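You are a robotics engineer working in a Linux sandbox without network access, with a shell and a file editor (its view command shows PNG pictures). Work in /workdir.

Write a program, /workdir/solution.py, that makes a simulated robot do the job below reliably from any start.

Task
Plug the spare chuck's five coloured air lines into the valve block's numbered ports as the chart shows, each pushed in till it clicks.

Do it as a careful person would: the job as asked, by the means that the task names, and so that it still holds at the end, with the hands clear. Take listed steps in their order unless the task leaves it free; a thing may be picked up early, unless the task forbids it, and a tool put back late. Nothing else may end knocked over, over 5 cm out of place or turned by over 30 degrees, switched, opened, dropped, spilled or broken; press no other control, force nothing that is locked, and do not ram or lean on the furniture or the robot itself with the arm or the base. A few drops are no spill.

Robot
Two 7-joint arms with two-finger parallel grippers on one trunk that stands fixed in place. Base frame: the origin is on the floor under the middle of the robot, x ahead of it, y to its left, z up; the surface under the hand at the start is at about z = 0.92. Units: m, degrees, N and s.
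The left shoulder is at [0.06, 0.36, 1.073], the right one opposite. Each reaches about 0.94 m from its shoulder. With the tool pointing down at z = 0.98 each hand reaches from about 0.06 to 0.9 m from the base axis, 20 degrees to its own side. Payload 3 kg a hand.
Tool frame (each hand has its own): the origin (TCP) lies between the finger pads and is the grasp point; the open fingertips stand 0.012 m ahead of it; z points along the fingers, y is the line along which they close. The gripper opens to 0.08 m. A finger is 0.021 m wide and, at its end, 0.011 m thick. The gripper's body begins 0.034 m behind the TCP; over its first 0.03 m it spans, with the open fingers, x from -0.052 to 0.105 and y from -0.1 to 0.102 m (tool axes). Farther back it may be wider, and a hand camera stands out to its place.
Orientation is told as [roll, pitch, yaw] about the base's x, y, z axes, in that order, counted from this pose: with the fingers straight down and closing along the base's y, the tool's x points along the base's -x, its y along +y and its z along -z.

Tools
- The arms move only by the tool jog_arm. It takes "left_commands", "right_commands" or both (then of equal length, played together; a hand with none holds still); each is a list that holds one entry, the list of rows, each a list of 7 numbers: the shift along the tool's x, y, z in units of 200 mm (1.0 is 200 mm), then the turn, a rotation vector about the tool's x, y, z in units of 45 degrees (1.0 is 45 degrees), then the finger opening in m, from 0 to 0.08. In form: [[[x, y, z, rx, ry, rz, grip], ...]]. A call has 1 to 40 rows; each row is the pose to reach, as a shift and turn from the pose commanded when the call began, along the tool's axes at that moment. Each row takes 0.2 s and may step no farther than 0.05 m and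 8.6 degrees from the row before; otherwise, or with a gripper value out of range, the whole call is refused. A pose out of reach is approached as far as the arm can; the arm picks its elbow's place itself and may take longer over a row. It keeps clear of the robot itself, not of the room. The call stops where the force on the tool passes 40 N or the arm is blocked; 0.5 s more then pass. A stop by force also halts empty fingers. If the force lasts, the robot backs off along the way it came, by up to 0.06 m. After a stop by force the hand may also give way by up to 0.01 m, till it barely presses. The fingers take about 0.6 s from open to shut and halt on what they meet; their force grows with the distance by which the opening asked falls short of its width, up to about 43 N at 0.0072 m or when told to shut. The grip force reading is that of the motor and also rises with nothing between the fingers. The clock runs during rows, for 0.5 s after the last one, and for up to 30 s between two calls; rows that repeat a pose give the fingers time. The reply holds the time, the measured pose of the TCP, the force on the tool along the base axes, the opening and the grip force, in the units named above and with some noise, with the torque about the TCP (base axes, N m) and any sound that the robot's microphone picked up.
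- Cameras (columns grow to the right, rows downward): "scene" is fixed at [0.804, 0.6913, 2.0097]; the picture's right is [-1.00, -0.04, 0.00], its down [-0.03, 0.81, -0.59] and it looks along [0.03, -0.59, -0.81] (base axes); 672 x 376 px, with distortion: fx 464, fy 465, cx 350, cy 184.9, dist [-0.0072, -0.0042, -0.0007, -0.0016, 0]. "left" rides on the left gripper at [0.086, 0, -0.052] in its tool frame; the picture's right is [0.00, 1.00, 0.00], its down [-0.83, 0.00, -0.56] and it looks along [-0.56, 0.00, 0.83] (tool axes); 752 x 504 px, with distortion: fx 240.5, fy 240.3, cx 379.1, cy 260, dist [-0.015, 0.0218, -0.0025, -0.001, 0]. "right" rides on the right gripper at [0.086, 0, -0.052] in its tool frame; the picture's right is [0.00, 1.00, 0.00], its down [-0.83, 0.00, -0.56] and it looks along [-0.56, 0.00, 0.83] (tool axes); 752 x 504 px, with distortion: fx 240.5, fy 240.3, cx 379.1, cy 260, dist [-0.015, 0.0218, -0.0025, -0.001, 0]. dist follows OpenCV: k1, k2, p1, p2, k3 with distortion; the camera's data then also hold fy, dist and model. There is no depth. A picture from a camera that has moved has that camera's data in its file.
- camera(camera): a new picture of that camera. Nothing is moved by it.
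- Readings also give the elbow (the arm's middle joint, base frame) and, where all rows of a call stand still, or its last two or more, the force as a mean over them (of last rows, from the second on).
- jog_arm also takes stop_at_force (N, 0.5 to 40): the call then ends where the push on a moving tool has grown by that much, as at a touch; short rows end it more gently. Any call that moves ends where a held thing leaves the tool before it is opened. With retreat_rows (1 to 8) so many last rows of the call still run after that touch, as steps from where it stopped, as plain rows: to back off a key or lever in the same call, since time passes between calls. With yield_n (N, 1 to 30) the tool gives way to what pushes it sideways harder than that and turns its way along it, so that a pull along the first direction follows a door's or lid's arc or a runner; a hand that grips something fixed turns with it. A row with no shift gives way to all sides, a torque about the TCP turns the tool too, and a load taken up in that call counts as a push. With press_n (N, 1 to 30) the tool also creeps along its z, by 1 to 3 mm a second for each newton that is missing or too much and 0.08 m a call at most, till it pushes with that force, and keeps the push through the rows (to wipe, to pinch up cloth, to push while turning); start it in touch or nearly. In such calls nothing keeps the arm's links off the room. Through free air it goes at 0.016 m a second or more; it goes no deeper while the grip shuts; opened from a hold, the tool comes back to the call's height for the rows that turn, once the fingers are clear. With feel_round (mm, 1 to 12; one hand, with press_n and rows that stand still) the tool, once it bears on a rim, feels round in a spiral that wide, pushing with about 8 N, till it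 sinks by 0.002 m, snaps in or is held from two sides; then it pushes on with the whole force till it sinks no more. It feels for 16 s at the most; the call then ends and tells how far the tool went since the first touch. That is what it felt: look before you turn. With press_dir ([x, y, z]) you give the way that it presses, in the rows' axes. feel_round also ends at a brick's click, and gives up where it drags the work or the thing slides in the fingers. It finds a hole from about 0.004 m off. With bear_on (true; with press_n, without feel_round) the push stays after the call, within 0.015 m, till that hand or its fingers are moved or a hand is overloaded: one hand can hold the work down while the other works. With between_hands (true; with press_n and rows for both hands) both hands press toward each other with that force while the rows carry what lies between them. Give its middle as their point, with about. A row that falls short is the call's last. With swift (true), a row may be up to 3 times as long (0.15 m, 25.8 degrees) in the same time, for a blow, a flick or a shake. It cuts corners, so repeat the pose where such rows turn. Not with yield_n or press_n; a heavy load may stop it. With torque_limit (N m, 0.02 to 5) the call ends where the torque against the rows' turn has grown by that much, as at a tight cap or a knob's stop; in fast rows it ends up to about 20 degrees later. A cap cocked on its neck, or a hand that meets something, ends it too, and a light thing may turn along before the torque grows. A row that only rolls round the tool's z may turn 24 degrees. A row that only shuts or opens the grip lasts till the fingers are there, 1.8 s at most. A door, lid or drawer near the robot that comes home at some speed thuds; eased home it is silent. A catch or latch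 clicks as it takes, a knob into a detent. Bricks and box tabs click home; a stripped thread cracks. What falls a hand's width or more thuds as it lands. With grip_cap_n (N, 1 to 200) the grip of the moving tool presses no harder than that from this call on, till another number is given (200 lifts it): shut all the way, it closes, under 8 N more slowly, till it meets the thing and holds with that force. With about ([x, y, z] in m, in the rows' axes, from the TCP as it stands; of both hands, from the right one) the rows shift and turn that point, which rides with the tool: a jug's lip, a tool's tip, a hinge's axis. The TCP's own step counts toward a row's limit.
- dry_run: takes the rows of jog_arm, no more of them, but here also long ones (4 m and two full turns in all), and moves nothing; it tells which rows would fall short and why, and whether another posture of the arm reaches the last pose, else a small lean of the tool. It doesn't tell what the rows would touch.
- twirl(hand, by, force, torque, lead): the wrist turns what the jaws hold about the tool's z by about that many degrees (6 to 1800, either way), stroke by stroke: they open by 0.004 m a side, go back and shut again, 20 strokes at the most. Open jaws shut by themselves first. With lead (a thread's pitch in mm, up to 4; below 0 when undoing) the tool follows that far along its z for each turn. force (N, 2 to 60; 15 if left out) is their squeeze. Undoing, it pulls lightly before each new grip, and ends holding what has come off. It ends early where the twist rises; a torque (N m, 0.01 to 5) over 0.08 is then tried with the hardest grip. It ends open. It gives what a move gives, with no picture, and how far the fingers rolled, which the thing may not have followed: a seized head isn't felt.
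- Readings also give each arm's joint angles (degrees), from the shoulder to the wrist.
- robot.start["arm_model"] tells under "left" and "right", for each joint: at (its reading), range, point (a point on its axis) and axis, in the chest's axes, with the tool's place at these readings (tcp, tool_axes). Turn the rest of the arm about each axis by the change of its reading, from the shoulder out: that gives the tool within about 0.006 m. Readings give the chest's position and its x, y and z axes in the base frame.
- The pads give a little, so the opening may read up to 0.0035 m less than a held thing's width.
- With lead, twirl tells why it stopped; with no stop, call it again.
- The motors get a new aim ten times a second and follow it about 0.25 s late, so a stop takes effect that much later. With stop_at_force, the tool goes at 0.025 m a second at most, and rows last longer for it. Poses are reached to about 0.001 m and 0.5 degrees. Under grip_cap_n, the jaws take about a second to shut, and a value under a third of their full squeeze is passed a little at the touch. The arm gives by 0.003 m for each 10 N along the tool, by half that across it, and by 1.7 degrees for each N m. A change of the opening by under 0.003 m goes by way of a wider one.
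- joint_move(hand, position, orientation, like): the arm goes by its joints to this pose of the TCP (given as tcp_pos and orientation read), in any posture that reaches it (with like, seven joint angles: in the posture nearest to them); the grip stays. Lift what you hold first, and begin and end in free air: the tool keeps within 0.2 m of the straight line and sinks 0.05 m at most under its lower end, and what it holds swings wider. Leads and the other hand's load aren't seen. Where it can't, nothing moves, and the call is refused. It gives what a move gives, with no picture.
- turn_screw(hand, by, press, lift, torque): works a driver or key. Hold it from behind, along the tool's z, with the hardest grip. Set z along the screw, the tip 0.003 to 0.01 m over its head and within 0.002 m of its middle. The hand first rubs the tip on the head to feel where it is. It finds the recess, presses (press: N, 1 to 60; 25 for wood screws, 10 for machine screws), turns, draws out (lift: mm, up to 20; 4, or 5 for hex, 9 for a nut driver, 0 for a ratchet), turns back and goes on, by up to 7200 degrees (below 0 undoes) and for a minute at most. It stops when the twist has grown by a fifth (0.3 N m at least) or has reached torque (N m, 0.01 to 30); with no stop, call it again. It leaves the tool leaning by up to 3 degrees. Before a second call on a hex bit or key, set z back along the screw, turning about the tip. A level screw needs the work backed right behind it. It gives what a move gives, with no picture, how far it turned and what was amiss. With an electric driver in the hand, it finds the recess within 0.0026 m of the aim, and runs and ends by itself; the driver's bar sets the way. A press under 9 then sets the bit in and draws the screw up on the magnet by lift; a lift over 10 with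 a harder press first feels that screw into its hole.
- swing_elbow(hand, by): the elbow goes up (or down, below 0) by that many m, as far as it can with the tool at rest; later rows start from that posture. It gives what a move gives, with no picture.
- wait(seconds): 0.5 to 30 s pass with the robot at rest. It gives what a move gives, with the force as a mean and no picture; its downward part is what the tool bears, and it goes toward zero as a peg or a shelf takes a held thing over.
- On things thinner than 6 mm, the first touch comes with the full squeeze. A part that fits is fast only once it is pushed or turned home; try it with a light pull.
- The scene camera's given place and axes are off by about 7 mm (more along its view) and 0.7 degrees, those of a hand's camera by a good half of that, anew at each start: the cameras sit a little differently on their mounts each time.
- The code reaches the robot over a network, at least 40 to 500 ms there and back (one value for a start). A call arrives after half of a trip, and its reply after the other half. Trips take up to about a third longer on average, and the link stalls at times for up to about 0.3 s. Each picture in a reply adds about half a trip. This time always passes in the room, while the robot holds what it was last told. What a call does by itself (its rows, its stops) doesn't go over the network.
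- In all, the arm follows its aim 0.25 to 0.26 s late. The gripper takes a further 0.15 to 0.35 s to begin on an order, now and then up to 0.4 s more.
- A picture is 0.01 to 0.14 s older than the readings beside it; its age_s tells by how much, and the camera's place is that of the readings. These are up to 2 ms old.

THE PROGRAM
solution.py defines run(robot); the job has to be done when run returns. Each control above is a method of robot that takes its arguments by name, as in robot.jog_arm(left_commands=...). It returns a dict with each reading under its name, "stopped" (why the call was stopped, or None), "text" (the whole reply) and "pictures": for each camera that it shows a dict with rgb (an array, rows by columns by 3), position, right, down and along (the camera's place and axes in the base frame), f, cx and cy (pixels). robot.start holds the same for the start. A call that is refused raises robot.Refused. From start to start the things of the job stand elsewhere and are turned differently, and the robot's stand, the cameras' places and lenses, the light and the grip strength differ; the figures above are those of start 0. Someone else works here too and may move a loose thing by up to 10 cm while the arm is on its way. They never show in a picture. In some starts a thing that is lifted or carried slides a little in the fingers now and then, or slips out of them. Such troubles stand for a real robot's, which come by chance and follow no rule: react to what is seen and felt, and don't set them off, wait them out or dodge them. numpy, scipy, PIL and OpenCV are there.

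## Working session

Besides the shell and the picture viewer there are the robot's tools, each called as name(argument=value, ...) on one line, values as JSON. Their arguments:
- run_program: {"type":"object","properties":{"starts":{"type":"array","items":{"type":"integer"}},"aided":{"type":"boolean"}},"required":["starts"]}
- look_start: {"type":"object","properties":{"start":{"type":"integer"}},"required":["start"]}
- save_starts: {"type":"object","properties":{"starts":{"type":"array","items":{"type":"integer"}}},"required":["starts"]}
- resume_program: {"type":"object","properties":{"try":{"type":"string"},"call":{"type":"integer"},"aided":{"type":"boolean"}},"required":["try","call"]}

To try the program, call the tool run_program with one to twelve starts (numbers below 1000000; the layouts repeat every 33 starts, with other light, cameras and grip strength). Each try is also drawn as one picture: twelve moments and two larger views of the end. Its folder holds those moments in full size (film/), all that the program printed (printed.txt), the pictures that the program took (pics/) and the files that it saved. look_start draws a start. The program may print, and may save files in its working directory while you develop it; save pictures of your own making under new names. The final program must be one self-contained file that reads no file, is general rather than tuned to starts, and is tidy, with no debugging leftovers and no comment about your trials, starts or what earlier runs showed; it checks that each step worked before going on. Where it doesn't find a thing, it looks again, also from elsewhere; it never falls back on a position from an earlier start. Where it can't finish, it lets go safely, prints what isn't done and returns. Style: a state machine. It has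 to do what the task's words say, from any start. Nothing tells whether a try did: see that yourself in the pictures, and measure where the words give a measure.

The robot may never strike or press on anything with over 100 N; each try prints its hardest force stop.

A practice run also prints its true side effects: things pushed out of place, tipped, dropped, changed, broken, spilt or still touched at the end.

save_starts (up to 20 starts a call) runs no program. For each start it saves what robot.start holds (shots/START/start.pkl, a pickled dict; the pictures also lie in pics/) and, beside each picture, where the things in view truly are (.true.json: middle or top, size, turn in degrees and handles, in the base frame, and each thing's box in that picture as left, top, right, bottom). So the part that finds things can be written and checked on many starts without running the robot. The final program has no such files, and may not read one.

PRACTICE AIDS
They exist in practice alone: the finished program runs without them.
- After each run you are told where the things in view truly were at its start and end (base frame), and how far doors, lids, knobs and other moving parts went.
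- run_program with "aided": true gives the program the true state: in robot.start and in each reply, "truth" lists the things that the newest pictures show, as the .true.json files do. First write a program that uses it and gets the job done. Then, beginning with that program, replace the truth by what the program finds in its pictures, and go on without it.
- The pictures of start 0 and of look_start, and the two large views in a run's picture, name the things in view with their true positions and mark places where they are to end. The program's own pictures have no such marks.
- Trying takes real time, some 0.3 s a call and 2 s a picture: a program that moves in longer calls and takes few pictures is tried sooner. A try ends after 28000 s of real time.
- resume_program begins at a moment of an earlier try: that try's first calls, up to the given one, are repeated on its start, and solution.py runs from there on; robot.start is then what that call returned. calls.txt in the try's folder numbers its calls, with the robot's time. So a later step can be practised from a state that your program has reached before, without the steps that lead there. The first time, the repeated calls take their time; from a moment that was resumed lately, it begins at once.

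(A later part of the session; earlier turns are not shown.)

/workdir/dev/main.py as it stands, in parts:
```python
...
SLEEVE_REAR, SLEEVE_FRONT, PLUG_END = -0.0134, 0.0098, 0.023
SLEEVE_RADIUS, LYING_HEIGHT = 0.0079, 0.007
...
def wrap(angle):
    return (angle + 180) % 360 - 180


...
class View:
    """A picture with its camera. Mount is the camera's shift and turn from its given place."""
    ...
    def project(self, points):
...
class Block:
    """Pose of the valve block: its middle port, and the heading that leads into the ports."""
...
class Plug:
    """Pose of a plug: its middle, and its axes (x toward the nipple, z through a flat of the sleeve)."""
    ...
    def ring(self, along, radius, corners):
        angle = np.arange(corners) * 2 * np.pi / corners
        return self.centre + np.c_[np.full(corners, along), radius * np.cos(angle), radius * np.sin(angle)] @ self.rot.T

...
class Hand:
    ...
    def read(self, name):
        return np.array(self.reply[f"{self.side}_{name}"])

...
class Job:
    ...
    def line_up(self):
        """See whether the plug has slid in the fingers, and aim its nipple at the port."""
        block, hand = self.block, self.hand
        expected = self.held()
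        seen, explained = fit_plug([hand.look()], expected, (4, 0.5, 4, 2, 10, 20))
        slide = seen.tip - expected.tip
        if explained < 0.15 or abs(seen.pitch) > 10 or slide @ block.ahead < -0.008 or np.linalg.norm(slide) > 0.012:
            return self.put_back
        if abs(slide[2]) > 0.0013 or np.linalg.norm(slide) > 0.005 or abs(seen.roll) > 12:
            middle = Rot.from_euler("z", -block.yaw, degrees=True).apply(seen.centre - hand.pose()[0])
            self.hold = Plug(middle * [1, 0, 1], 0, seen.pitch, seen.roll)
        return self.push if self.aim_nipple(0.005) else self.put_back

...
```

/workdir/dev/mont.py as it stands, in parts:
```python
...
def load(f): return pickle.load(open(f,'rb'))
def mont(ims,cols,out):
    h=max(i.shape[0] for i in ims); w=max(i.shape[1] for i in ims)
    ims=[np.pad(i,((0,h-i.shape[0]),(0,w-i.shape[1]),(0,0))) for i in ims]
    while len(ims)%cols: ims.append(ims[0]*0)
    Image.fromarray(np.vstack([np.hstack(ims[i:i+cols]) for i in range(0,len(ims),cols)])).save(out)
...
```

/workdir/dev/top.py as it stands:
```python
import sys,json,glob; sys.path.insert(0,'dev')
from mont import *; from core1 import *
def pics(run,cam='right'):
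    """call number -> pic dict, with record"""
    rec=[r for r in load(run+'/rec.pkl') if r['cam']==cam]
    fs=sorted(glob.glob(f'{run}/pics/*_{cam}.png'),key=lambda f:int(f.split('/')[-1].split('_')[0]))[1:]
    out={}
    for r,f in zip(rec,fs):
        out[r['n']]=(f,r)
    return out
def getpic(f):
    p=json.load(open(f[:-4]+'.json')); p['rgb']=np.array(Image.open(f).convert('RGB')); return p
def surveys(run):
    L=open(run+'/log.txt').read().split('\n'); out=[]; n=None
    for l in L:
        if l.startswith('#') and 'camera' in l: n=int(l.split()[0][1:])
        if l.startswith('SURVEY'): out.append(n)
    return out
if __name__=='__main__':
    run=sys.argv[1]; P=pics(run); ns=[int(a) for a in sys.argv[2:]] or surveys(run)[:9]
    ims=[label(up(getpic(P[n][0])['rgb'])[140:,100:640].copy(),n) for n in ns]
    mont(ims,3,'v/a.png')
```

```bash
cd /workdir; cat dev/mont.py; cat > dev/t16.py <<'EOF'
import sys,re; sys.path.insert(0,'dev')
from top import pics,getpic
from mont import *
from main import *
import pickle
def lineups(run):
    L=open(run+'/log.txt').read().split('\n'); out=[]; P=pics(run); cal=pickle.load(open(run+'/cal.pkl','rb'))
    for i,l in enumerate(L):
        if l.startswith('STATE line_up'):
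            m=re.search(r'line_up (\w+) .*hold \[(.*)\] p(\S+) r(\S+)',l)
            n=int(next(x for x in L[i:] if 'camera' in x).split()[0][1:])
            f,r=P[n]; v=View(getpic(f),cal['mount'])
            tcp=np.array(r['last']['right_tcp_pos']); yaw=r['last']['right_orientation'][2]
            hold=np.array(m[2].split(),float)/1000
            exp=Plug(tcp+Rot.from_euler('z',yaw,degrees=True).apply(hold),yaw,float(m[3]),float(m[4]))
            t=[t for t in r['truth'] or [] if t['name']==m[1]+' air plug']
            out.append((n,m[1],v,exp,t[0] if t else None,Block(cal['middle'],cal['yaw'])))
    return out
if __name__=='__main__':
    ims=[]
    for run in sys.argv[1:]:
        for n,c,v,exp,t,b in lineups(run):
            print(run,n,c,np.round((np.array(t['centre'])-exp.centre)*1000,1),t['tilt'],round(wrap(t['yaw']+90-exp.yaw),1))
            u=v.project(exp.centre).astype(int); k=3
            im=cv2.resize(np.uint8(v.rgb[u[1]-45:u[1]+55,u[0]-40:u[0]+40]),None,fx=k,fy=k,interpolation=cv2.INTER_CUBIC)
            for al,ra,co in((SLEEVE_REAR,SLEEVE_RADIUS,6),(SLEEVE_FRONT,SLEEVE_RADIUS,6),(PLUG_END,.003,10)):
                for p in v.project(exp.ring(al,ra,co)): cv2.circle(im,tuple(np.int32((p-u+[40,45]+.5)*k-.5).tolist()),1,(255,0,255),-1)
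            ims.append(im)
    mont(ims,5,'v/a.png')
EOF
python dev/t16.py runs/011_start0 runs/011_start9 runs/011_start31
```

```text
import pickle,sys,numpy as np,cv2
from PIL import Image
def load(f): return pickle.load(open(f,'rb'))
def mont(ims,cols,out):
    h=max(i.shape[0] for i in ims); w=max(i.shape[1] for i in ims)
    ims=[np.pad(i,((0,h-i.shape[0]),(0,w-i.shape[1]),(0,0))) for i in ims]
    while len(ims)%cols: ims.append(ims[0]*0)
    Image.fromarray(np.vstack([np.hstack(ims[i:i+cols]) for i in range(0,len(ims),cols)])).save(out)
def up(im): return np.ascontiguousarray(im[::-1,::-1])
def zoom(im,k): return cv2.resize(im,None,fx=k,fy=k,interpolation=cv2.INTER_CUBIC)
def label(im,t):
    im=np.ascontiguousarray(im); cv2.putText(im,str(t),(5,18),0,0.6,(255,255,0),2); return im
runs/011_start0 49 blue [-0.5 -0.2 -0.6] 90 0.3
runs/011_start0 71 yellow [-0.2  0.6 -0.1] 91 0.3
runs/011_start0 109 red [-0.1 -0.6  0.3] 90 0.8
runs/011_start0 130 white [-0.1 -0.2 -0.3] 90 -0.1
runs/011_start0 151 green [-0.3 -0.2 -0.1] 90 0.2
runs/011_start9 109 white [0.4 0.1 0.2] 90 -0.2
runs/011_start9 145 blue [-0.7 -0.1  0.1] 90 -0.2
runs/011_start9 166 yellow [ 0.7  0.2 -0.3] 90 -0.1
runs/011_start9 187 red [-0.4  0.5  0.5] 90 0.0
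runs/011_start9 208 green [-1.  -0.3  0.2] 90 -0.5
runs/011_start31 49 blue [ 1.3 -0.3  0.4] 90 -0.2
runs/011_start31 70 yellow [ 0.5 -0.2 -0.4] 88 0.2
runs/011_start31 106 red [ 0.6 -0.1 -0.1] 90 0.1
runs/011_start31 127 white [ 0.4  0.1 -0.5] 90 0.1
runs/011_start31 148 green [1.2 0.1 0.1] 90 -0.8
```

View /workdir/v/a.png

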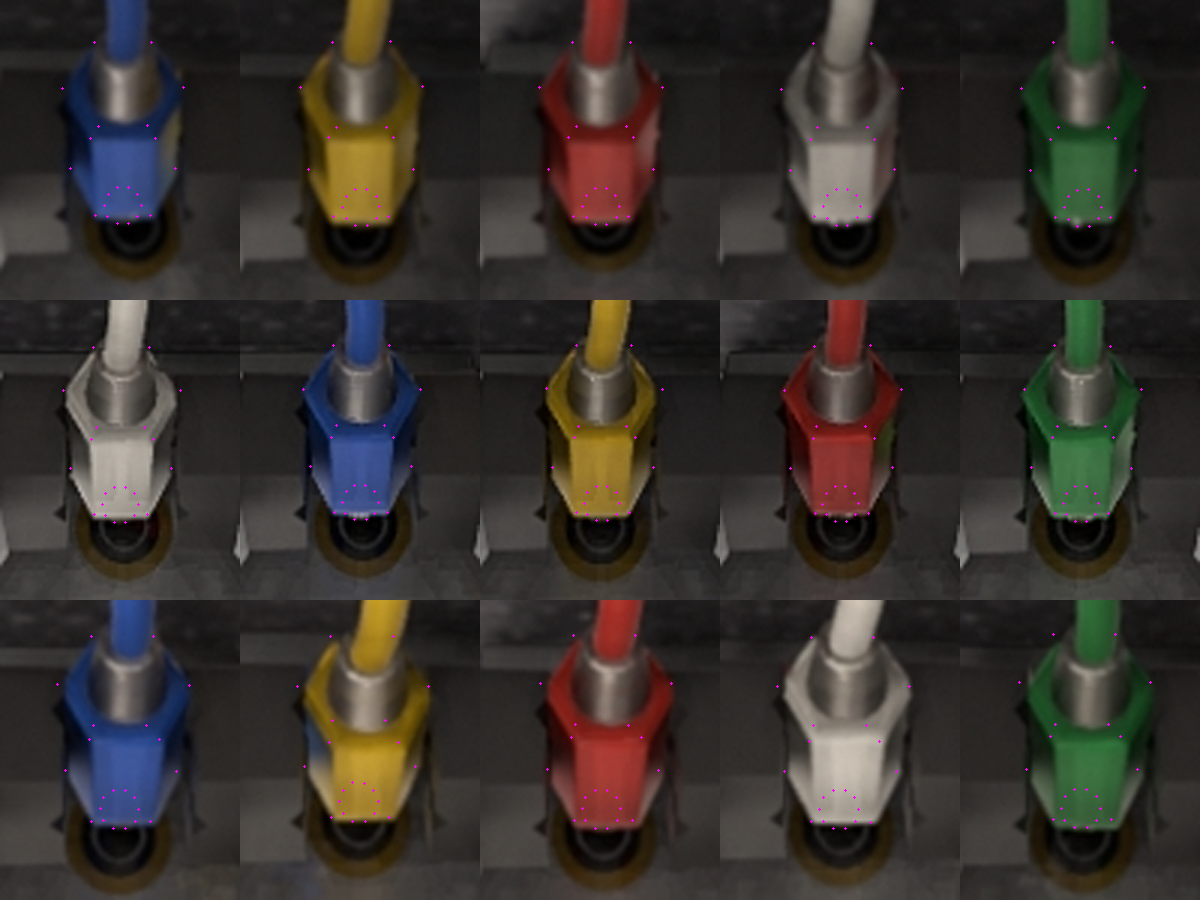

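```bash
cd /workdir; python - <<'EOF'
s=open('dev/main.py').read()
s=s.replace("if abs(slide[2]) > 0.0013 or np.linalg.norm(slide) > 0.005 or abs(seen.roll) > 12:","if not -0.001 < slide[2] < 0.0028 or np.linalg.norm(slide) > 0.006 or abs(seen.roll) > 12:")
open('dev/main.py','w').write(s)
EOF
cat dev/main.py dev/hook.py > solution.py
cat > dev/sum.py <<'EOF'
import sys,re,glob,pickle,numpy as np
for run in sys.argv[1:]:
    L=open(run+'/log.txt').read().split('\n'); out=[]; st=None; odd=[]
    for i,l in enumerate(L):
        if l.startswith('STATE'):
            w=l.split(); st=w[1]
            if st in('lay_down','carry'): out.append(w[2][0].upper()+('>'+re.search(r'\(([^,]*),',l)[1] if st=='lay_down' else ''))
            if st in('put_back','let_go'): out.append('!'+st)
            if st=='withdraw' and prev=='take': out.append('!balk:'+w[2][0])
            if st=='survey' and prev=='approach': out.append('!moved')
            if st=='survey' and prev=='inspect': out.append('!inspect')
            if st=='line_up' and prev=='try_pull': out.append('!again')
            if st==locals().get('prev') : out.append('!'+st)
            prev=st
        if 'feel_round' in l: out.append('~')
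        if l.startswith('NOTE grasp') and 'grip 0.005' not in l: out.append('rear'+l.split()[3][3:])
        if l.startswith('#') and 'stopped' in l and st not in('push','try_pull'): out.append('!stop@'+st+l.split()[0])
        if l.startswith('#') and 'heard' in l and ('snap' not in l or st!='push'): out.append('!'+re.search(r"heard[^']*",l)[0]+l.split()[0])
    print(run.split('/')[-1],' '.join(out),'|',open(run+'/printed.txt').read().strip()[:4] if st=='finish' else open(run+'/printed.txt').read().strip()[-200:])
EOF
python dev/sum.py runs/011*
```

```text
011_start0 Y>-0.18 B ~ Y ~ G>6.21 R W G | Done
011_start31 Y>-0.18 B Y G>6.16 R W G | Done
011_start9 G>5.19 G>6.21 R>5.11 R>5.11 R>5.00 W Y>-0.18 B Y R G | Done
```

run_program(starts=[35,36,37,38,43,45,46,49,54,55,60,62], aided=true)

```text
start 35: the program ran to its end; ended at 270 s after 176 calls; force stops 0; side effects: none; picture: runs/012_start35/film.png
truly, at the start (base frame, m): yellow air line middle [0.514, -0.034, 0.923]; yellow air plug middle [0.598, -0.056, 0.927], turned -48.0 degrees; blue air line middle [0.518, -0.05, 0.923]; blue air plug middle [0.63, -0.072, 0.927], turned -43.0 degrees; white air line middle [0.526, -0.064, 0.923]; white air plug middle [0.675, -0.091, 0.927], turned -45.0 degrees; red air line middle [0.526, -0.078, 0.923]; red air plug middle [0.7, -0.118, 0.927], turned -44.0 degrees; green air line middle [0.52, -0.101, 0.923]; green air plug middle [0.714, -0.167, 0.927], turned -52.0 degrees; port chart middle [0.347, 0.151, 0.987], turned -28.0 degrees; finished parts tray middle [0.594, 0.311, 0.935], turned -45.0 degrees; finished workpiece middle [0.757, 0.177, 0.933], turned 35.0 degrees; nail brush middle [0.757, 0.036, 0.937], turned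 -45.0 degrees
truly, at the end (base frame, m): yellow air line middle [0.562, -0.029, 0.938]; yellow air plug middle [0.671, -0.033, 0.956], turned -45.0 degrees; blue air line middle [0.535, -0.029, 0.932]; blue air plug middle [0.645, -0.006, 0.956], turned -45.0 degrees; white air line middle [0.556, -0.056, 0.931]; white air plug middle [0.725, -0.086, 0.956], turned -45.0 degrees; red air line middle [0.562, -0.076, 0.93]; red air plug middle [0.752, -0.113, 0.956], turned -45.0 degrees; green air line middle [0.512, -0.067, 0.929]; green air plug middle [0.699, -0.059, 0.956], turned -45.0 degrees; nail brush middle [0.757, 0.036, 0.937], turned -45.0 degrees; hex key middle [0.863, -0.07, 0.922], turned -35.0 degrees; sponge middle [0.912, 0.007, 0.936]; finished workpiece middle [0.757, 0.177, 0.933], turned 35.0 degrees; rubber stamp middle [0.87, 0.121, 0.959], turned -45.0 degrees; air supply valve middle [1.023, -0.095, 0.982], turned to 90.0 degrees (shut 0.0, open 90.0)
truly, parts that move: air supply valve turns from 0 (shut) to 90 (open) degrees: 90 at the start, 90 to 90 on the way, 90 at the end; chuck valve turns from 0 (shut) to 90 (open) degrees: 0 at the start, 0 to 0 on the way, 0 at the end
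Done: blue in port 1, yellow in port 2, green in port 3, white in port 4, red in port 5

start 36: the program ran to its end; ended at 356 s after 228 calls; force stops 0; side effects: none; picture: runs/012_start36/film.png
truly, at the start (base frame, m): yellow air line middle [0.334, -0.222, 0.927]; yellow air plug middle [0.377, -0.278, 0.927], turned -97.0 degrees; blue air line middle [0.34, -0.248, 0.923]; blue air plug middle [0.421, -0.337, 0.927], turned -90.0 degrees; white air line middle [0.317, -0.262, 0.923]; white air plug middle [0.387, -0.38, 0.927], turned -88.0 degrees; red air line middle [0.311, -0.273, 0.923]; red air plug middle [0.405, -0.42, 0.927], turned -95.0 degrees; green air line middle [0.296, -0.296, 0.923]; green air plug middle [0.384, -0.486, 0.927], turned -90.0 degrees; port chart middle [0.461, 0.02, 0.987], turned -92.0 degrees; finished parts tray middle [0.64, -0.05, 0.935], turned -90.0 degrees; finished workpiece middle [0.66, -0.26, 0.933], turned -10.0 degrees; nail brush middle [0.56, -0.36, 0.937], turned -90.0 degrees; hex key middle [0.56, -0.51, 0.922], turned -80.0 degrees; scrap tin middle [0.83, 0.03, 0.937], turned -90.0 degrees
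truly, at the end (base frame, m): yellow air line middle [0.378, -0.274, 0.94]; yellow air plug middle [0.452, -0.348, 0.956], turned -90.0 degrees; blue air line middle [0.357, -0.25, 0.932]; blue air plug middle [0.452, -0.31, 0.956], turned -90.0 degrees; white air line middle [0.353, -0.284, 0.931]; white air plug middle [0.452, -0.424, 0.956], turned -90.0 degrees; red air line middle [0.344, -0.306, 0.93]; red air plug middle [0.452, -0.462, 0.956], turned -90.0 degrees; green air line middle [0.31, -0.252, 0.929]; green air plug middle [0.452, -0.386, 0.956], turned -90.0 degrees; nail brush middle [0.56, -0.36, 0.937], turned -90.0 degrees; hex key middle [0.56, -0.51, 0.922], turned -80.0 degrees; sponge middle [0.65, -0.49, 0.936]; finished workpiece middle [0.66, -0.26, 0.933], turned -10.0 degrees; rubber stamp middle [0.7, -0.38, 0.959], turned -90.0 degrees; air supply valve middle [0.656, -0.641, 0.982], turned to 90.0 degrees (shut 0.0, open 90.0)
truly, parts that move: air supply valve turns from 0 (shut) to 90 (open) degrees: 90 at the start, 90 to 90 on the way, 90 at the end; chuck valve turns from 0 (shut) to 90 (open) degrees: 0 at the start, 0 to 0 on the way, 0 at the end
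Done: blue in port 1, yellow in port 2, green in port 3, white in port 4, red in port 5

start 37: the program ran to its end; ended at 278 s after 162 calls; force stops 0; side effects: none; picture: runs/012_start37/film.png
truly, at the start (base frame, m): yellow air line middle [0.344, -0.273, 0.923]; yellow air plug middle [0.404, -0.324, 0.927], turned -88.0 degrees; blue air line middle [0.329, -0.294, 0.923]; blue air plug middle [0.393, -0.388, 0.927], turned -89.0 degrees; white air line middle [0.315, -0.311, 0.923]; white air plug middle [0.383, -0.423, 0.927], turned -84.0 degrees; red air line middle [0.307, -0.326, 0.923]; red air plug middle [0.393, -0.473, 0.927], turned -86.0 degrees; green air line middle [0.297, -0.345, 0.923]; green air plug middle [0.39, -0.54, 0.927], turned -94.0 degrees; port chart middle [0.36, -0.048, 0.987], turned -116.0 degrees; finished parts tray middle [0.64, -0.1, 0.935], turned -90.0 degrees; nail brush middle [0.56, -0.41, 0.937], turned -90.0 degrees; finished workpiece middle [0.66, -0.31, 0.933], turned -10.0 degrees; cut-out slug middle [0.814, -0.041, 0.929], turned -95.0 degrees; scrap tin middle [0.83, -0.02, 0.937], turned -90.0 degrees
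truly, at the end (base frame, m): yellow air line middle [0.375, -0.32, 0.937]; yellow air plug middle [0.452, -0.398, 0.956], turned -90.0 degrees; blue air line middle [0.359, -0.299, 0.931]; blue air plug middle [0.452, -0.36, 0.956], turned -89.0 degrees; white air line middle [0.354, -0.334, 0.931]; white air plug middle [0.452, -0.474, 0.956], turned -90.0 degrees; red air line middle [0.344, -0.353, 0.929]; red air plug middle [0.452, -0.512, 0.956], turned -89.0 degrees; green air line middle [0.309, -0.304, 0.929]; green air plug middle [0.452, -0.436, 0.956], turned -89.0 degrees; nail brush middle [0.56, -0.41, 0.937], turned -90.0 degrees; hex key middle [0.56, -0.56, 0.922], turned -80.0 degrees; sponge middle [0.65, -0.54, 0.936]; finished workpiece middle [0.66, -0.31, 0.933], turned -10.0 degrees; rubber stamp middle [0.7, -0.43, 0.959], turned -90.0 degrees; air supply valve middle [0.656, -0.691, 0.982], turned to 90.0 degrees (shut 0.0, open 90.0)
truly, parts that move: air supply valve turns from 0 (shut) to 90 (open) degrees: 90 at the start, 90 to 90 on the way, 90 at the end; chuck valve turns from 0 (shut) to 90 (open) degrees: 0 at the start, 0 to 0 on the way, 0 at the end
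Done: blue in port 1, yellow in port 2, green in port 3, white in port 4, red in port 5

start 38: the program ran to its end; ended at 345 s after 190 calls; force stops 0; side effects: none; picture: runs/012_start38/film.png
truly, at the start (base frame, m): yellow air line middle [0.529, 0.04, 0.923]; yellow air plug middle [0.62, 0.038, 0.927], turned -38.0 degrees; blue air line middle [0.52, 0.021, 0.923]; blue air plug middle [0.634, -0.002, 0.927], turned -42.0 degrees; white air line middle [0.524, 0.008, 0.923]; white air plug middle [0.67, -0.024, 0.927], turned -45.0 degrees; red air line middle [0.529, -0.006, 0.923]; red air plug middle [0.704, -0.04, 0.927], turned -41.0 degrees; green air line middle [0.53, -0.04, 0.923]; green air plug middle [0.719, -0.116, 0.927], turned -38.0 degrees; port chart middle [0.435, 0.321, 0.987], turned -44.0 degrees; finished parts tray middle [0.594, 0.382, 0.935], turned -45.0 degrees
truly, at the end (base frame, m): yellow air line middle [0.561, 0.041, 0.937]; yellow air plug middle [0.672, 0.038, 0.956], turned -45.0 degrees; blue air line middle [0.535, 0.042, 0.931]; blue air plug middle [0.644, 0.065, 0.956], turned -45.0 degrees; white air line middle [0.556, 0.015, 0.931]; white air plug middle [0.725, -0.015, 0.956], turned -45.0 degrees; red air line middle [0.56, -0.005, 0.929]; red air plug middle [0.752, -0.042, 0.956], turned -45.0 degrees; green air line middle [0.504, 0.005, 0.929]; green air plug middle [0.699, 0.012, 0.956], turned -45.0 degrees; nail brush middle [0.757, 0.106, 0.937], turned -45.0 degrees; hex key middle [0.863, 0.0, 0.922], turned -35.0 degrees; sponge middle [0.912, 0.078, 0.936]; finished workpiece middle [0.757, 0.248, 0.933], turned 35.0 degrees; rubber stamp middle [0.87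, 0.191, 0.959], turned -45.0 degrees; port chart middle [0.435, 0.321, 0.987], turned -44.0 degrees
truly, parts that move: air supply valve turns from 0 (shut) to 90 (open) degrees: 90 at the start, 90 to 90 on the way, 90 at the end
Done: blue in port 1, yellow in port 2, green in port 3, white in port 4, red in port 5

start 43: the program ran to its end; ended at 299 s after 193 calls; force stops 0; side effects: none; picture: runs/012_start43/film.png
truly, at the start (base frame, m): yellow air line middle [0.396, -0.234, 0.923]; yellow air plug middle [0.455, -0.298, 0.927], turned -89.0 degrees; blue air line middle [0.381, -0.241, 0.923]; blue air plug middle [0.45, -0.334, 0.927], turned -96.0 degrees; white air line middle [0.366, -0.254, 0.923]; white air plug middle [0.442, -0.37, 0.927], turned -93.0 degrees; red air line middle [0.359, -0.274, 0.923]; red air plug middle [0.451, -0.415, 0.927], turned -86.0 degrees; green air line middle [0.342, -0.292, 0.923]; green air plug middle [0.426, -0.484, 0.927], turned -93.0 degrees; port chart middle [0.517, 0.005, 0.987], turned -88.0 degrees; finished parts tray middle [0.69, -0.05, 0.935], turned -90.0 degrees; hex key middle [0.61, -0.51, 0.922], turned -80.0 degrees; nail brush middle [0.61, -0.36, 0.937], turned -90.0 degrees; finished workpiece middle [0.71, -0.26, 0.933], turned -10.0 degrees
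truly, at the end (base frame, m): yellow air line middle [0.425, -0.268, 0.937]; yellow air plug middle [0.502, -0.348, 0.956], turned -90.0 degrees; blue air line middle [0.408, -0.25, 0.931]; blue air plug middle [0.502, -0.31, 0.956], turned -90.0 degrees; white air line middle [0.403, -0.284, 0.931]; white air plug middle [0.502, -0.424, 0.956], turned -90.0 degrees; red air line middle [0.393, -0.304, 0.929]; red air plug middle [0.502, -0.462, 0.956], turned -90.0 degrees; green air line middle [0.361, -0.252, 0.929]; green air plug middle [0.502, -0.386, 0.956], turned -90.0 degrees; nail brush middle [0.61, -0.36, 0.937], turned -90.0 degrees; hex key middle [0.61, -0.51, 0.922], turned -80.0 degrees; sponge middle [0.7, -0.49, 0.936]; finished workpiece middle [0.71, -0.26, 0.933], turned -10.0 degrees; rubber stamp middle [0.75, -0.38, 0.959], turned -90.0 degrees; air supply valve middle [0.706, -0.641, 0.982], turned to 90.0 degrees (shut 0.0, open 90.0)
truly, parts that move: air supply valve turns from 0 (shut) to 90 (open) degrees: 90 at the start, 90 to 90 on the way, 90 at the end; chuck valve turns from 0 (shut) to 90 (open) degrees: 0 at the start, 0 to 0 on the way, 0 at the end
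Done: blue in port 1, yellow in port 2, green in port 3, white in port 4, red in port 5

start 45: the program ran to its end; ended at 252 s after 175 calls; force stops 0; side effects: none; picture: runs/012_start45/film.png
truly, at the start (base frame, m): yellow air line middle [0.558, 0.009, 0.923]; yellow air plug middle [0.654, 0.004, 0.927], turned -51.0 degrees; blue air line middle [0.566, -0.009, 0.923]; blue air plug middle [0.689, -0.023, 0.927], turned -44.0 degrees; white air line middle [0.564, -0.025, 0.923]; white air plug middle [0.712, -0.048, 0.927], turned -43.0 degrees; red air line middle [0.563, -0.04, 0.923]; red air plug middle [0.738, -0.074, 0.927], turned -45.0 degrees; green air line middle [0.573, -0.065, 0.923]; green air plug middle [0.777, -0.121, 0.927], turned -40.0 degrees; port chart middle [0.442, 0.226, 0.987], turned -41.0 degrees; finished parts tray middle [0.629, 0.347, 0.935], turned -45.0 degrees; finished workpiece middle [0.792, 0.212, 0.933], turned 35.0 degrees; nail brush middle [0.792, 0.071, 0.937], turned -45.0 degrees; cut-out slug middle [0.71, 0.512, 0.929], turned -50.0 degrees; cut-out slug middle [0.678, 0.544, 0.928], turned -70.0 degrees
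truly, at the end (base frame, m): yellow air line middle [0.596, 0.006, 0.936]; yellow air plug middle [0.707, 0.003, 0.956], turned -45.0 degrees; blue air line middle [0.57, 0.006, 0.931]; blue air plug middle [0.68, 0.029, 0.955], turned -44.0 degrees; white air line middle [0.591, -0.02, 0.931]; white air plug middle [0.761, -0.051, 0.956], turned -45.0 degrees; red air line middle [0.599, -0.042, 0.93]; red air plug middle [0.788, -0.078, 0.956], turned -45.0 degrees; green air line middle [0.538, -0.03, 0.929]; green air plug middle [0.733, -0.024, 0.956], turned -45.0 degrees; nail brush middle [0.792, 0.071, 0.937], turned -45.0 degrees; hex key middle [0.898, -0.035, 0.922], turned -35.0 degrees; sponge middle [0.948, 0.043, 0.936]; finished workpiece middle [0.792, 0.212, 0.933], turned 35.0 degrees; rubber stamp middle [0.905, 0.156, 0.959], turned -45.0 degrees; air supply valve middle [1.058, -0.06, 0.982], turned to 90.0 degrees (shut 0.0, open 90.0)
truly, parts that move: air supply valve turns from 0 (shut) to 90 (open) degrees: 90 at the start, 90 to 90 on the way, 90 at the end; chuck valve turns from 0 (shut) to 90 (open) degrees: 0 at the start, 0 to 0 on the way, 0 at the end
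Done: blue in port 1, yellow in port 2, green in port 3, white in port 4, red in port 5

start 46: the program ran to its end; ended at 267 s after 177 calls; force stops 0; side effects: none; picture: runs/012_start46/film.png
truly, at the start (base frame, m): yellow air line middle [0.388, -0.278, 0.923]; yellow air plug middle [0.435, -0.332, 0.927], turned -86.0 degrees; blue air line middle [0.375, -0.295, 0.923]; blue air plug middle [0.431, -0.389, 0.927], turned -92.0 degrees; white air line middle [0.372, -0.309, 0.923]; white air plug middle [0.458, -0.43, 0.927], turned -94.0 degrees; red air line middle [0.353, -0.323, 0.923]; red air plug middle [0.432, -0.468, 0.927], turned -93.0 degrees; green air line middle [0.345, -0.345, 0.923]; green air plug middle [0.437, -0.531, 0.927], turned -89.0 degrees; port chart middle [0.503, -0.034, 0.987], turned -90.0 degrees; finished parts tray middle [0.69, -0.1, 0.935], turned -90.0 degrees; nail brush middle [0.61, -0.41, 0.937], turned -90.0 degrees; finished workpiece middle [0.71, -0.31, 0.933], turned -10.0 degrees; hex key middle [0.61, -0.56, 0.922], turned -80.0 degrees
truly, at the end (base frame, m): yellow air line middle [0.427, -0.322, 0.939]; yellow air plug middle [0.502, -0.398, 0.956], turned -90.0 degrees; blue air line middle [0.408, -0.298, 0.932]; blue air plug middle [0.502, -0.36, 0.956], turned -90.0 degrees; white air line middle [0.403, -0.332, 0.93]; white air plug middle [0.502, -0.474, 0.956], turned -90.0 degrees; red air line middle [0.398, -0.358, 0.932]; red air plug middle [0.502, -0.512, 0.956], turned -90.0 degrees; green air line middle [0.359, -0.305, 0.928]; green air plug middle [0.502, -0.436, 0.956], turned -90.0 degrees; nail brush middle [0.61, -0.41, 0.937], turned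 -90.0 degrees; hex key middle [0.61, -0.56, 0.922], turned -80.0 degrees; sponge middle [0.7, -0.54, 0.936]; finished workpiece middle [0.71, -0.31, 0.933], turned -10.0 degrees; rubber stamp middle [0.75, -0.43, 0.959], turned -90.0 degrees; air supply valve middle [0.706, -0.691, 0.982], turned to 90.0 degrees (shut 0.0, open 90.0)
truly, parts that move: air supply valve turns from 0 (shut) to 90 (open) degrees: 90 at the start, 90 to 90 on the way, 90 at the end; chuck valve turns from 0 (shut) to 90 (open) degrees: 0 at the start, 0 to 0 on the way, 0 at the end
Done: blue in port 1, yellow in port 2, green in port 3, white in port 4, red in port 5

start 49: the program ran to its end; ended at 336 s after 197 calls; force stops 0; side effects: none; picture: runs/012_start49/film.png
truly, at the start (base frame, m): yellow air line middle [0.517, -0.027, 0.923]; yellow air plug middle [0.601, -0.028, 0.927], turned -39.0 degrees; blue air line middle [0.517, -0.05, 0.923]; blue air plug middle [0.63, -0.078, 0.927], turned -46.0 degrees; white air line middle [0.53, -0.066, 0.923]; white air plug middle [0.676, -0.086, 0.927], turned -39.0 degrees; red air line middle [0.523, -0.08, 0.923]; red air plug middle [0.69, -0.121, 0.927], turned -48.0 degrees; green air line middle [0.538, -0.101, 0.923]; green air plug middle [0.754, -0.16, 0.927], turned -46.0 degrees; finished workpiece middle [0.757, 0.177, 0.933], turned 35.0 degrees; finished parts tray middle [0.594, 0.311, 0.935], turned -45.0 degrees; nail brush middle [0.757, 0.035, 0.937], turned -45.0 degrees; rubber stamp middle [0.87, 0.12, 0.959], turned -45.0 degrees; port chart middle [0.387, 0.19, 0.987], turned -48.0 degrees; steel parts dish middle [0.813, 0.389, 0.941], turned -45.0 degrees
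truly, at the end (base frame, m): yellow air line middle [0.561, -0.03, 0.936]; yellow air plug middle [0.671, -0.033, 0.955], turned -47.0 degrees; blue air line middle [0.534, -0.028, 0.931]; blue air plug middle [0.645, -0.006, 0.956], turned -45.0 degrees; white air line middle [0.555, -0.056, 0.931]; white air plug middle [0.725, -0.086, 0.956], turned -45.0 degrees; red air line middle [0.568, -0.077, 0.932]; red air plug middle [0.752, -0.113, 0.956], turned -45.0 degrees; green air line middle [0.502, -0.069, 0.929]; green air plug middle [0.699, -0.059, 0.956], turned -45.0 degrees; nail brush middle [0.757, 0.035, 0.937], turned -45.0 degrees; hex key middle [0.863, -0.071, 0.922], turned -35.0 degrees; sponge middle [0.912, 0.007, 0.936]; finished workpiece middle [0.757, 0.177, 0.933], turned 35.0 degrees; rubber stamp middle [0.87, 0.12, 0.959], turned -45.0 degrees; air supply valve middle [1.023, -0.095, 0.982], turned to 90.0 degrees (shut 0.0, open 90.0)
truly, parts that move: air supply valve turns from 0 (shut) to 90 (open) degrees: 90 at the start, 90 to 90 on the way, 90 at the end; chuck valve turns from 0 (shut) to 90 (open) degrees: 0 at the start, 0 to 0 on the way, 0 at the end
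Done: blue in port 1, yellow in port 2, green in port 3, white in port 4, red in port 5

start 54: the program ran to its end; ended at 288 s after 175 calls; force stops 0; side effects: none; picture: runs/012_start54/film.png
truly, at the start (base frame, m): yellow air line middle [0.548, -0.055, 0.923]; yellow air plug middle [0.636, -0.054, 0.927], turned -48.0 degrees; blue air line middle [0.55, -0.075, 0.923]; blue air plug middle [0.665, -0.082, 0.927], turned -46.0 degrees; white air line middle [0.555, -0.09, 0.923]; white air plug middle [0.699, -0.104, 0.927], turned -46.0 degrees; red air line middle [0.556, -0.117, 0.923]; red air plug middle [0.713, -0.157, 0.927], turned -39.0 degrees; green air line middle [0.57, -0.137, 0.923]; green air plug middle [0.777, -0.186, 0.927], turned -43.0 degrees; port chart middle [0.466, 0.203, 0.987], turned -36.0 degrees; finished parts tray middle [0.629, 0.276, 0.935], turned -45.0 degrees; finished workpiece middle [0.792, 0.141, 0.933], turned 35.0 degrees
truly, at the end (base frame, m): yellow air line middle [0.596, -0.066, 0.938]; yellow air plug middle [0.707, -0.068, 0.956], turned -45.0 degrees; blue air line middle [0.562, -0.061, 0.931]; blue air plug middle [0.68, -0.041, 0.956], turned -45.0 degrees; white air line middle [0.598, -0.097, 0.935]; white air plug middle [0.76, -0.122, 0.956], turned -45.0 degrees; red air line middle [0.598, -0.11, 0.93]; red air plug middle [0.788, -0.148, 0.956], turned -45.0 degrees; green air line middle [0.541, -0.107, 0.929]; green air plug middle [0.734, -0.095, 0.956], turned -45.0 degrees; nail brush middle [0.792, 0.0, 0.937], turned -45.0 degrees; hex key middle [0.898, -0.106, 0.922], turned -35.0 degrees; sponge middle [0.948, -0.028, 0.936]; finished workpiece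 middle [0.792, 0.141, 0.933], turned 35.0 degrees; rubber stamp middle [0.905, 0.085, 0.959], turned -45.0 degrees; air supply valve middle [1.058, -0.131, 0.982], turned to 90.0 degrees (shut 0.0, open 90.0)
truly, parts that move: air supply valve turns from 0 (shut) to 90 (open) degrees: 90 at the start, 90 to 90 on the way, 90 at the end; chuck valve turns from 0 (shut) to 90 (open) degrees: 0 at the start, 0 to 0 on the way, 0 at the end
Done: blue in port 1, yellow in port 2, green in port 3, white in port 4, red in port 5

start 55: the program ran to its end; ended at 270 s after 160 calls; force stops 0; side effects: none; picture: runs/012_start55/film.png
truly, at the start (base frame, m): yellow air line middle [0.537, -0.06, 0.926]; yellow air plug middle [0.608, -0.062, 0.927], turned -46.0 degrees; blue air line middle [0.558, -0.078, 0.923]; blue air plug middle [0.682, -0.09, 0.927], turned -50.0 degrees; white air line middle [0.55, -0.102, 0.923]; white air plug middle [0.69, -0.144, 0.927], turned -49.0 degrees; red air line middle [0.554, -0.117, 0.923]; red air plug middle [0.723, -0.163, 0.927], turned -47.0 degrees; green air line middle [0.561, -0.13, 0.923]; green air plug middle [0.765, -0.173, 0.927], turned -50.0 degrees; port chart middle [0.456, 0.19, 0.987], turned -50.0 degrees; finished parts tray middle [0.629, 0.276, 0.935], turned -45.0 degrees; finished workpiece middle [0.792, 0.141, 0.933], turned 35.0 degrees; nail brush middle [0.792, 0.0, 0.937], turned -45.0 degrees; cut-out slug middle [0.711, 0.441, 0.929], turned -50.0 degrees; steel parts dish middle [0.849, 0.354, 0.941], turned -45.0 degrees
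truly, at the end (base frame, m): yellow air line middle [0.601, -0.067, 0.941]; yellow air plug middle [0.707, -0.068, 0.956], turned -46.0 degrees; blue air line middle [0.568, -0.066, 0.934]; blue air plug middle [0.68, -0.041, 0.956], turned -45.0 degrees; white air line middle [0.594, -0.091, 0.93]; white air plug middle [0.761, -0.122, 0.956], turned -45.0 degrees; red air line middle [0.6, -0.113, 0.929]; red air plug middle [0.788, -0.149, 0.956], turned -45.0 degrees; green air line middle [0.544, -0.106, 0.928]; green air plug middle [0.734, -0.095, 0.955], turned -44.0 degrees; nail brush middle [0.792, 0.0, 0.937], turned -45.0 degrees; hex key middle [0.898, -0.106, 0.922], turned -35.0 degrees; sponge middle [0.948, -0.028, 0.936]; finished workpiece middle [0.792, 0.141, 0.933], turned 35.0 degrees; rubber stamp middle [0.905, 0.085, 0.959], turned -45.0 degrees; air supply valve middle [1.058, -0.131, 0.982], turned to 90.0 degrees (shut 0.0, open 90.0)
truly, parts that move: air supply valve turns from 0 (shut) to 90 (open) degrees: 90 at the start, 90 to 90 on the way, 90 at the end; chuck valve turns from 0 (shut) to 90 (open) degrees: 0 at the start, 0 to 0 on the way, 0 at the end
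Done: blue in port 1, yellow in port 2, green in port 3, white in port 4, red in port 5

start 60: the program ran to its end; ended at 262 s after 175 calls; force stops 0; side effects: none; picture: runs/012_start60/film.png
truly, at the start (base frame, m): yellow air line middle [0.351, -0.287, 0.923]; yellow air plug middle [0.416, -0.359, 0.927], turned -97.0 degrees; blue air line middle [0.334, -0.299, 0.923]; blue air plug middle [0.405, -0.396, 0.927], turned -94.0 degrees; white air line middle [0.322, -0.313, 0.923]; white air plug middle [0.401, -0.431, 0.927], turned -89.0 degrees; red air line middle [0.312, -0.327, 0.923]; red air plug middle [0.402, -0.473, 0.927], turned -88.0 degrees; green air line middle [0.302, -0.345, 0.923]; green air plug middle [0.396, -0.544, 0.927], turned -97.0 degrees; port chart middle [0.447, -0.048, 0.987], turned -94.0 degrees; finished parts tray middle [0.64, -0.1, 0.935], turned -90.0 degrees; nail brush middle [0.56, -0.41, 0.937], turned -90.0 degrees; hex key middle [0.56, -0.56, 0.922], turned -80.0 degrees; sponge middle [0.65, -0.54, 0.936]; air supply valve middle [0.656, -0.691, 0.982], turned to 90.0 degrees (shut 0.0, open 90.0)
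truly, at the end (base frame, m): yellow air line middle [0.375, -0.318, 0.937]; yellow air plug middle [0.452, -0.398, 0.956], turned -90.0 degrees; blue air line middle [0.358, -0.299, 0.931]; blue air plug middle [0.451, -0.36, 0.956], turned -90.0 degrees; white air line middle [0.353, -0.334, 0.931]; white air plug middle [0.452, -0.474, 0.956], turned -90.0 degrees; red air line middle [0.344, -0.353, 0.929]; red air plug middle [0.451, -0.512, 0.956], turned -90.0 degrees; green air line middle [0.31, -0.302, 0.929]; green air plug middle [0.452, -0.436, 0.956], turned -90.0 degrees; nail brush middle [0.56, -0.41, 0.937], turned -90.0 degrees; hex key middle [0.56, -0.56, 0.922], turned -80.0 degrees; sponge middle [0.65, -0.54, 0.936]; finished workpiece middle [0.66, -0.31, 0.933], turned -10.0 degrees; rubber stamp middle [0.7, -0.43, 0.959], turned -90.0 degrees; air supply valve middle [0.656, -0.691, 0.982], turned to 90.0 degrees (shut 0.0, open 90.0)
truly, parts that move: air supply valve turns from 0 (shut) to 90 (open) degrees: 90 at the start, 90 to 90 on the way, 90 at the end; chuck valve turns from 0 (shut) to 90 (open) degrees: 0 at the start, 0 to 0 on the way, 0 at the end
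Done: blue in port 1, yellow in port 2, green in port 3, white in port 4, red in port 5

start 62: the program ran to its end; ended at 261 s after 176 calls; force stops 0; side effects: none; picture: runs/012_start62/film.png
truly, at the start (base frame, m): yellow air line middle [0.514, 0.039, 0.923]; yellow air plug middle [0.597, 0.025, 0.927], turned -44.0 degrees; blue air line middle [0.513, 0.026, 0.923]; blue air plug middle [0.628, 0.005, 0.927], turned -51.0 degrees; white air line middle [0.522, 0.012, 0.923]; white air plug middle [0.67, -0.009, 0.927], turned -49.0 degrees; red air line middle [0.524, -0.006, 0.923]; red air plug middle [0.699, -0.041, 0.927], turned -51.0 degrees; green air line middle [0.531, -0.026, 0.923]; green air plug middle [0.736, -0.081, 0.927], turned -42.0 degrees; port chart middle [0.428, 0.303, 0.987], turned -52.0 degrees; finished parts tray middle [0.594, 0.382, 0.935], turned -45.0 degrees; finished workpiece middle [0.757, 0.248, 0.933], turned 35.0 degrees; nail brush middle [0.757, 0.106, 0.937], turned -45.0 degrees; cut-out slug middle [0.675, 0.547, 0.929], turned -50.0 degrees; rubber stamp middle [0.87, 0.191, 0.959], turned -45.0 degrees
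truly, at the end (base frame, m): yellow air line middle [0.562, 0.041, 0.937]; yellow air plug middle [0.672, 0.038, 0.956], turned -45.0 degrees; blue air line middle [0.533, 0.041, 0.933]; blue air plug middle [0.644, 0.065, 0.956], turned -45.0 degrees; white air line middle [0.557, 0.015, 0.931]; white air plug middle [0.725, -0.015, 0.956], turned -45.0 degrees; red air line middle [0.565, -0.008, 0.929]; red air plug middle [0.752, -0.042, 0.956], turned -45.0 degrees; green air line middle [0.503, 0.006, 0.928]; green air plug middle [0.698, 0.011, 0.955], turned -46.0 degrees; nail brush middle [0.757, 0.106, 0.937], turned -45.0 degrees; hex key middle [0.863, 0.0, 0.922], turned -35.0 degrees; sponge middle [0.912, 0.078, 0.936]; finished workpiece middle [0.757, 0.248, 0.933], turned 35.0 degrees; rubber stamp middle [0.87, 0.191, 0.959], turned -45.0 degrees; port chart middle [0.428, 0.303, 0.987], turned -52.0 degrees
truly, parts that move: air supply valve turns from 0 (shut) to 90 (open) degrees: 90 at the start, 90 to 90 on the way, 90 at the end; chuck valve turns from 0 (shut) to 90 (open) degrees: 0 at the start, 0 to 0 on the way, 0 at the end
Done: blue in port 1, yellow in port 2, green in port 3, white in port 4, red in port 5
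```

```bash
cd /workdir; python dev/sum.py runs/012*; grep -h -A3 "STATE line_up" runs/012*/log.txt | grep "NOTE fit" | awk '{print}' | sed -E 's/.*tip d//' | sort -t']' -k2 | awk '{printf "%s;", $0} END{print ""}' | tr -s ' ' | cut -c1-3000
```

```text
012_start35 Y>-0.18 Y>-0.18 B Y G>6.21 R W G | Done
012_start36 Y>-0.18 B R>4.16 W>3.05 Y G>6.16 R W G !put_back G>6.18 G !put_back G>6.18 G | Done
012_start37 B W>2.95 Y G>6.21 R W G | Done
012_start38 Y>-0.18 Y>-0.18 Y>-0.18 Y>-0.18 B Y R W G | Done
012_start43 !consult_chart Y>-0.18 B R>4.17 W>3.05 Y G>6.19 R W G | Done
012_start45 Y>-0.18 B W>3.05 Y G>6.21 R W G | Done
012_start46 G>6.21 W>2.96 Y>-0.18 B Y R W G | Done
012_start49 Y>-0.18 B W>3.00 Y G>6.21 R W G !put_back G>6.24 G | Done
012_start54 G>6.16 R>5.05 W Y>-0.18 B Y R G | Done
012_start55 B Y G>5.22 G>6.16 R W G | Done
012_start60 Y>-0.18 B W>2.95 Y G>6.21 R W G | Done
012_start62 W>2.95 Y>-0.18 B Y G>6.16 R W G | Done
 [-0.2 0.9 0.8] p -0.1 r 0.1 expl 0.27; [-1.4 0.5 0.7] p -0.2 r 0.6 expl 0.26; [-1.5 -1. 0.5] p -0.3 r -0.9 expl 0.15; [-1.8 0.5 0.4] p -0.4 r -1.1 expl 0.26; [-0.1 -1.1 0.4] p -0.4 r 0.9 expl 0.23; [-1.8 -1.3 0.7] p -0.7 r -1.3 expl 0.14; [-2. -1.6 1.3] p -0.9 r -0.3 expl 0.31; [-1.4 -0.9 0.7] p -0.9 r -0.8 expl 0.15; [-1.1 -1.4 0.4] p -0.9 r 0.2 expl 0.30; [-0.9 -0.6 -0. ] p -1.1 r 0.2 expl 0.31; [-0.7 1.2 0.3] p -1.2 r -0.1 expl 0.29; [-2.2 -0.8 0.5] p -1.2 r -0.2 expl 0.20; [-0.6 1.2 0.4] p -1.4 r 0.2 expl 0.22; [-1.8 -0.3 0.8] p -4.3 r -3.3 expl 0.33; [-1.2 -0.3 1.3] p 0.5 r -0.6 expl 0.35; [-0.9 -1.1 0.7] p 0.6 r -0.2 expl 0.29; [-0.6 -0.6 0.7] p 0.6 r -0.4 expl 0.40; [-1.8 -0.6 1.6] p 0.9 r -1.7 expl 0.22; [-1. -1.7 1.8] p 1.0 r -0.2 expl 0.35; [ 0.6 -1.4 0.8] p 1.0 r 2.0 expl 0.27; [0.5 0.8 1.2] p 1.1 r -0.3 expl 0.34; [-0.3 0.2 0.9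] p 1.1 r 1.1 expl 0.25; [-0.6 -0.1 1.7] p 1.2 r -0.1 expl 0.43; [0.3 0.5 1.1] p 1.3 r -1.0 expl 0.40; [ 0.4 -0.5 1.1] p 1.3 r 0.5 expl 0.23; [ 0.1 -0.4 1.2] p 1.4 r 0.6 expl 0.34; [-0.9 1.2 1.6] p 1.4 r 1.4 expl 0.35; [-0.6 -1.3 2. ] p 1.4 r 1.9 expl 0.32; [-1.7 0.3 1.9] p 1.5 r 0.1 expl 0.43; [-0.4 -0.4 0.9] p 1.6 r -0.5 expl 0.27; [ 0.5 -0.4 1.5] p 1.6 r 0.3 expl 0.34; [ 0.3 -0. 0.8] p 1.6 r 1.9 expl 0.32; [-0. -0.5 2.1] p 1.7 r 1.1 expl 0.35; [0.4 1.3 1.2] p 1.8 r 0.4 expl 0.23; [-0.9 -0.8 2. ] p 1.8 r 0.5 expl 0.28; [1. 0.8 1.3] p 1.9 r 0.3 expl 0.32; [-0.7 0.3 2.4] p 2.0 r -0.5 expl 0.34; [0.6 0.9 0.9] p 2.0 r 0.1 expl 0.38; [1.3 0.8 0.9] p 2.0 r 0.8 expl 0.23; [0.1 0.7 1.2] p 2.1 r -0.4 expl 0.32; [ 0.8 -0.9 1.1] p 2.1 r -0.6 expl 0.26; [-1. 1.2 1.8] p 2.1 r 0.8 expl 0.32; [ 0.7 -0.8 1.1] p 2.2 r -0.8 expl 0.26; [1.4 0.9 1.1] p 2.2 r -0.9 expl 0.38; [-0.1 2. 0.6] p 2.3 r -0.5 expl 0.37; [1. 0.7 1.4] p 2.3 r -1.0 expl 0.31; [0.7 1.6 0.8] p 2.3 r 0.1 expl 0.42; [-1.5 0.4 1.9] p 2.4 r -0.4 expl 0.31; [1.8 0.2 1.2] p 2.4 r 0.1 expl 0.25; [0.1 1.7 0.1] p 2.4 r 25.5 expl 0.23; [-0.1 -0.2 1.2] p 2.5 r -0.0 expl 0.41; [0.8 1.3 0.9] p 2.5 r -1.2 expl 0.26; [1.5 2.3 0.7] p 3.0 r 0.2 expl 0.37; [1.9 1. 0.6] p 3.1 r -0.3 expl 0.35; [ 1.5 -1.6 0.6] p 3.4 r -0.5 expl 0.38; [-0. -0.4 1.8] p 3.5 r -0.5 expl 0.44; [ 1.9 -1.1 0.9] p 3.8 r -0.9 expl 0.23; [ 1.4 -0.2 1.5] p 3.8 r 12.5 expl 0.33; [1.3 0.6 1.9] p 4.7 r -12.0 expl 0.30; [1.9 1.7 1.1] p 5.8 r -1.0 expl 0.42; [3.1 3.1 0.8] p 5.8 r -10.1 expl 0.15; [ 3. -0.3 0.9] p 5.9 r -0.0 expl 0.38; [0.6 1.1 2.3] p 6.7 r 30.9 expl 0.38;
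```

```bash
cd /workdir; python dev/t16.py runs/012_start* | awk '{gsub(/[\[\]]/," "); print}' | awk '{ if ($4*$4>2.3||$5*$5>2.3||$6*$6>0.8||$7<89||$7>91) print }'; for r in 35 38; do dev/lg runs/012_start$r 170 | grep -E "SURVEY|approach|stopped|STOP" | head -12; done
```

```text
runs/012_start38 157 white  1.3 0.6 0.9  90 -0.1
runs/012_start38 178 green  0.7 0.3 1.   90 0.1
runs/012_start49 50 blue  -0.   0.6  0.9  90 0.0
runs/012_start49 86 yellow  -0.   0.6  0.4  94 -1.8
runs/012_start49 122 red  0.1 0.2 1.1  90 0.0
runs/012_start49 166 green  0.9 0.9 0.2  95 2.2
runs/012_start55 55 yellow   0.1 -0.2 -0.   86 0.2
runs/012_start55 148 green   0.9  0.9 -0.4  93 1.2
runs/012_start60 85 yellow  0.1 0.4 0.9  91 0.1
runs/012_start60 142 white  1.4 0.3 1.   90 0.1
runs/012_start62 121 red  -0.1  0.1  1.2  90 0.2
SURVEY R(4.12,50,7.0 y-0 p0) Y(1.07,79,7.0 y-4 p0) G(5.29,75,7.0 y-8 p0) B(1.96,68,7.0 y2 p0) W(3.15,50,7.0 y-0 p0) seated []
STATE approach yellow spot (-0.18,68,7.0 y0 p0) 
SURVEY R(4.12,50,7.0 y0 p0) Y(0.75,60,7.0 y7 p0) G(5.29,75,7.0 y-8 p0) B(1.95,68,7.0 y-4 p0) W(3.15,50,7.0 y-1 p0) seated []
STATE approach yellow spot (-0.18,60,7.0 y0 p0) 
SURVEY R(4.13,50,7.0 y-0 p0) Y(-0.06,65,7.0 y26 p0) G(5.30,75,7.0 y-8 p0) B(1.95,68,7.0 y-4 p0) W(3.16,50,7.0 y-1 p0) seated []
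STATE approach blue  
#68 t106.3 jog_ r [0.6405, -0.0094, 0.9638] [0.0, -7.1, 44.8] F [1.4, -2.0, 0.6] T [0.01, -0.01, -0.04] gap 0.0145 38.5 j4 101.6 ['STOP 3 
SURVEY R(4.12,51,7.0 y0 p0) Y(-0.05,65,7.0 y26 p0) G(5.29,75,7.0 y-8 p0) W(3.15,50,7.0 y-1 p0) seated ['blue']
STATE approach yellow  
#89 t141.3 jog_ r [0.6656, -0.0387, 0.965] [0.1, -11.1, 45.1] F [-0.8, -2.3, 0.2] T [0.0, -0.01, 0.0] gap 0.0143 38.1 j4 103.2 ['STOP 3 
SURVEY R(4.12,50,7.0 y0 p0) G(5.29,75,7.0 y-8 p0) W(3.15,50,7.0 y-1 p0) seated ['blue', 'yellow']
STATE approach green spot (6.21,68,7.0 y0 p0) 
SURVEY R(4.07,43,7.0 y4 p0) Y(1.03,47,7.0 y6 p0) G(5.73,86,7.6 y8 p3) B(2.04,65,7.0 y3 p0) W(3.12,55,7.0 y-1 p0) seated []
STATE approach yellow spot (-0.18,60,7.0 y0 p0) 
SURVEY R(4.07,43,7.0 y3 p0) Y(0.12,57,7.0 y24 p0) G(5.72,86,7.6 y8 p3) B(2.02,67,7.0 y-3 p0) W(3.12,56,7.0 y-1 p0) seated []
STATE approach yellow spot (-0.18,60,7.0 y0 p0) 
SURVEY R(4.07,43,7.0 y4 p0) Y(0.08,57,7.0 y24 p0) G(5.73,86,7.0 y8 p0) B(2.01,66,7.0 y-2 p0) W(3.11,55,7.0 y-1 p0) seated []
STATE approach yellow spot (-0.18,60,7.0 y0 p0) 
SURVEY R(4.08,43,7.0 y4 p0) Y(0.03,57,7.0 y25 p0) G(5.74,86,7.0 y8 p0) B(2.00,67,7.0 y-1 p0) W(3.12,55,7.0 y-1 p0) seated []
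STATE approach yellow spot (-0.18,60,7.0 y0 p0) 
SURVEY R(4.07,43,7.0 y4 p0) Y(-0.19,57,7.0 y31 p0) G(5.73,86,7.0 y8 p0) B(1.99,67,7.0 y-3 p0) W(3.11,55,7.0 y-1 p0) seated []
STATE approach blue  
#98 t177.9 jog_ r [0.6401, 0.0605, 0.963] [0.2, -7.2, 45.1] F [-1.4, -2.6, 0.0] T [0.01, -0.05, -0.02] gap 0.0144 37.2 j4 91.2 ['STOP 3 
SURVEY R(4.07,43,7.0 y4 p0) Y(-0.19,57,7.0 y31 p0) G(5.73,86,7.0 y8 p0) W(3.12,56,7.0 y-1 p0) seated ['blue']
```

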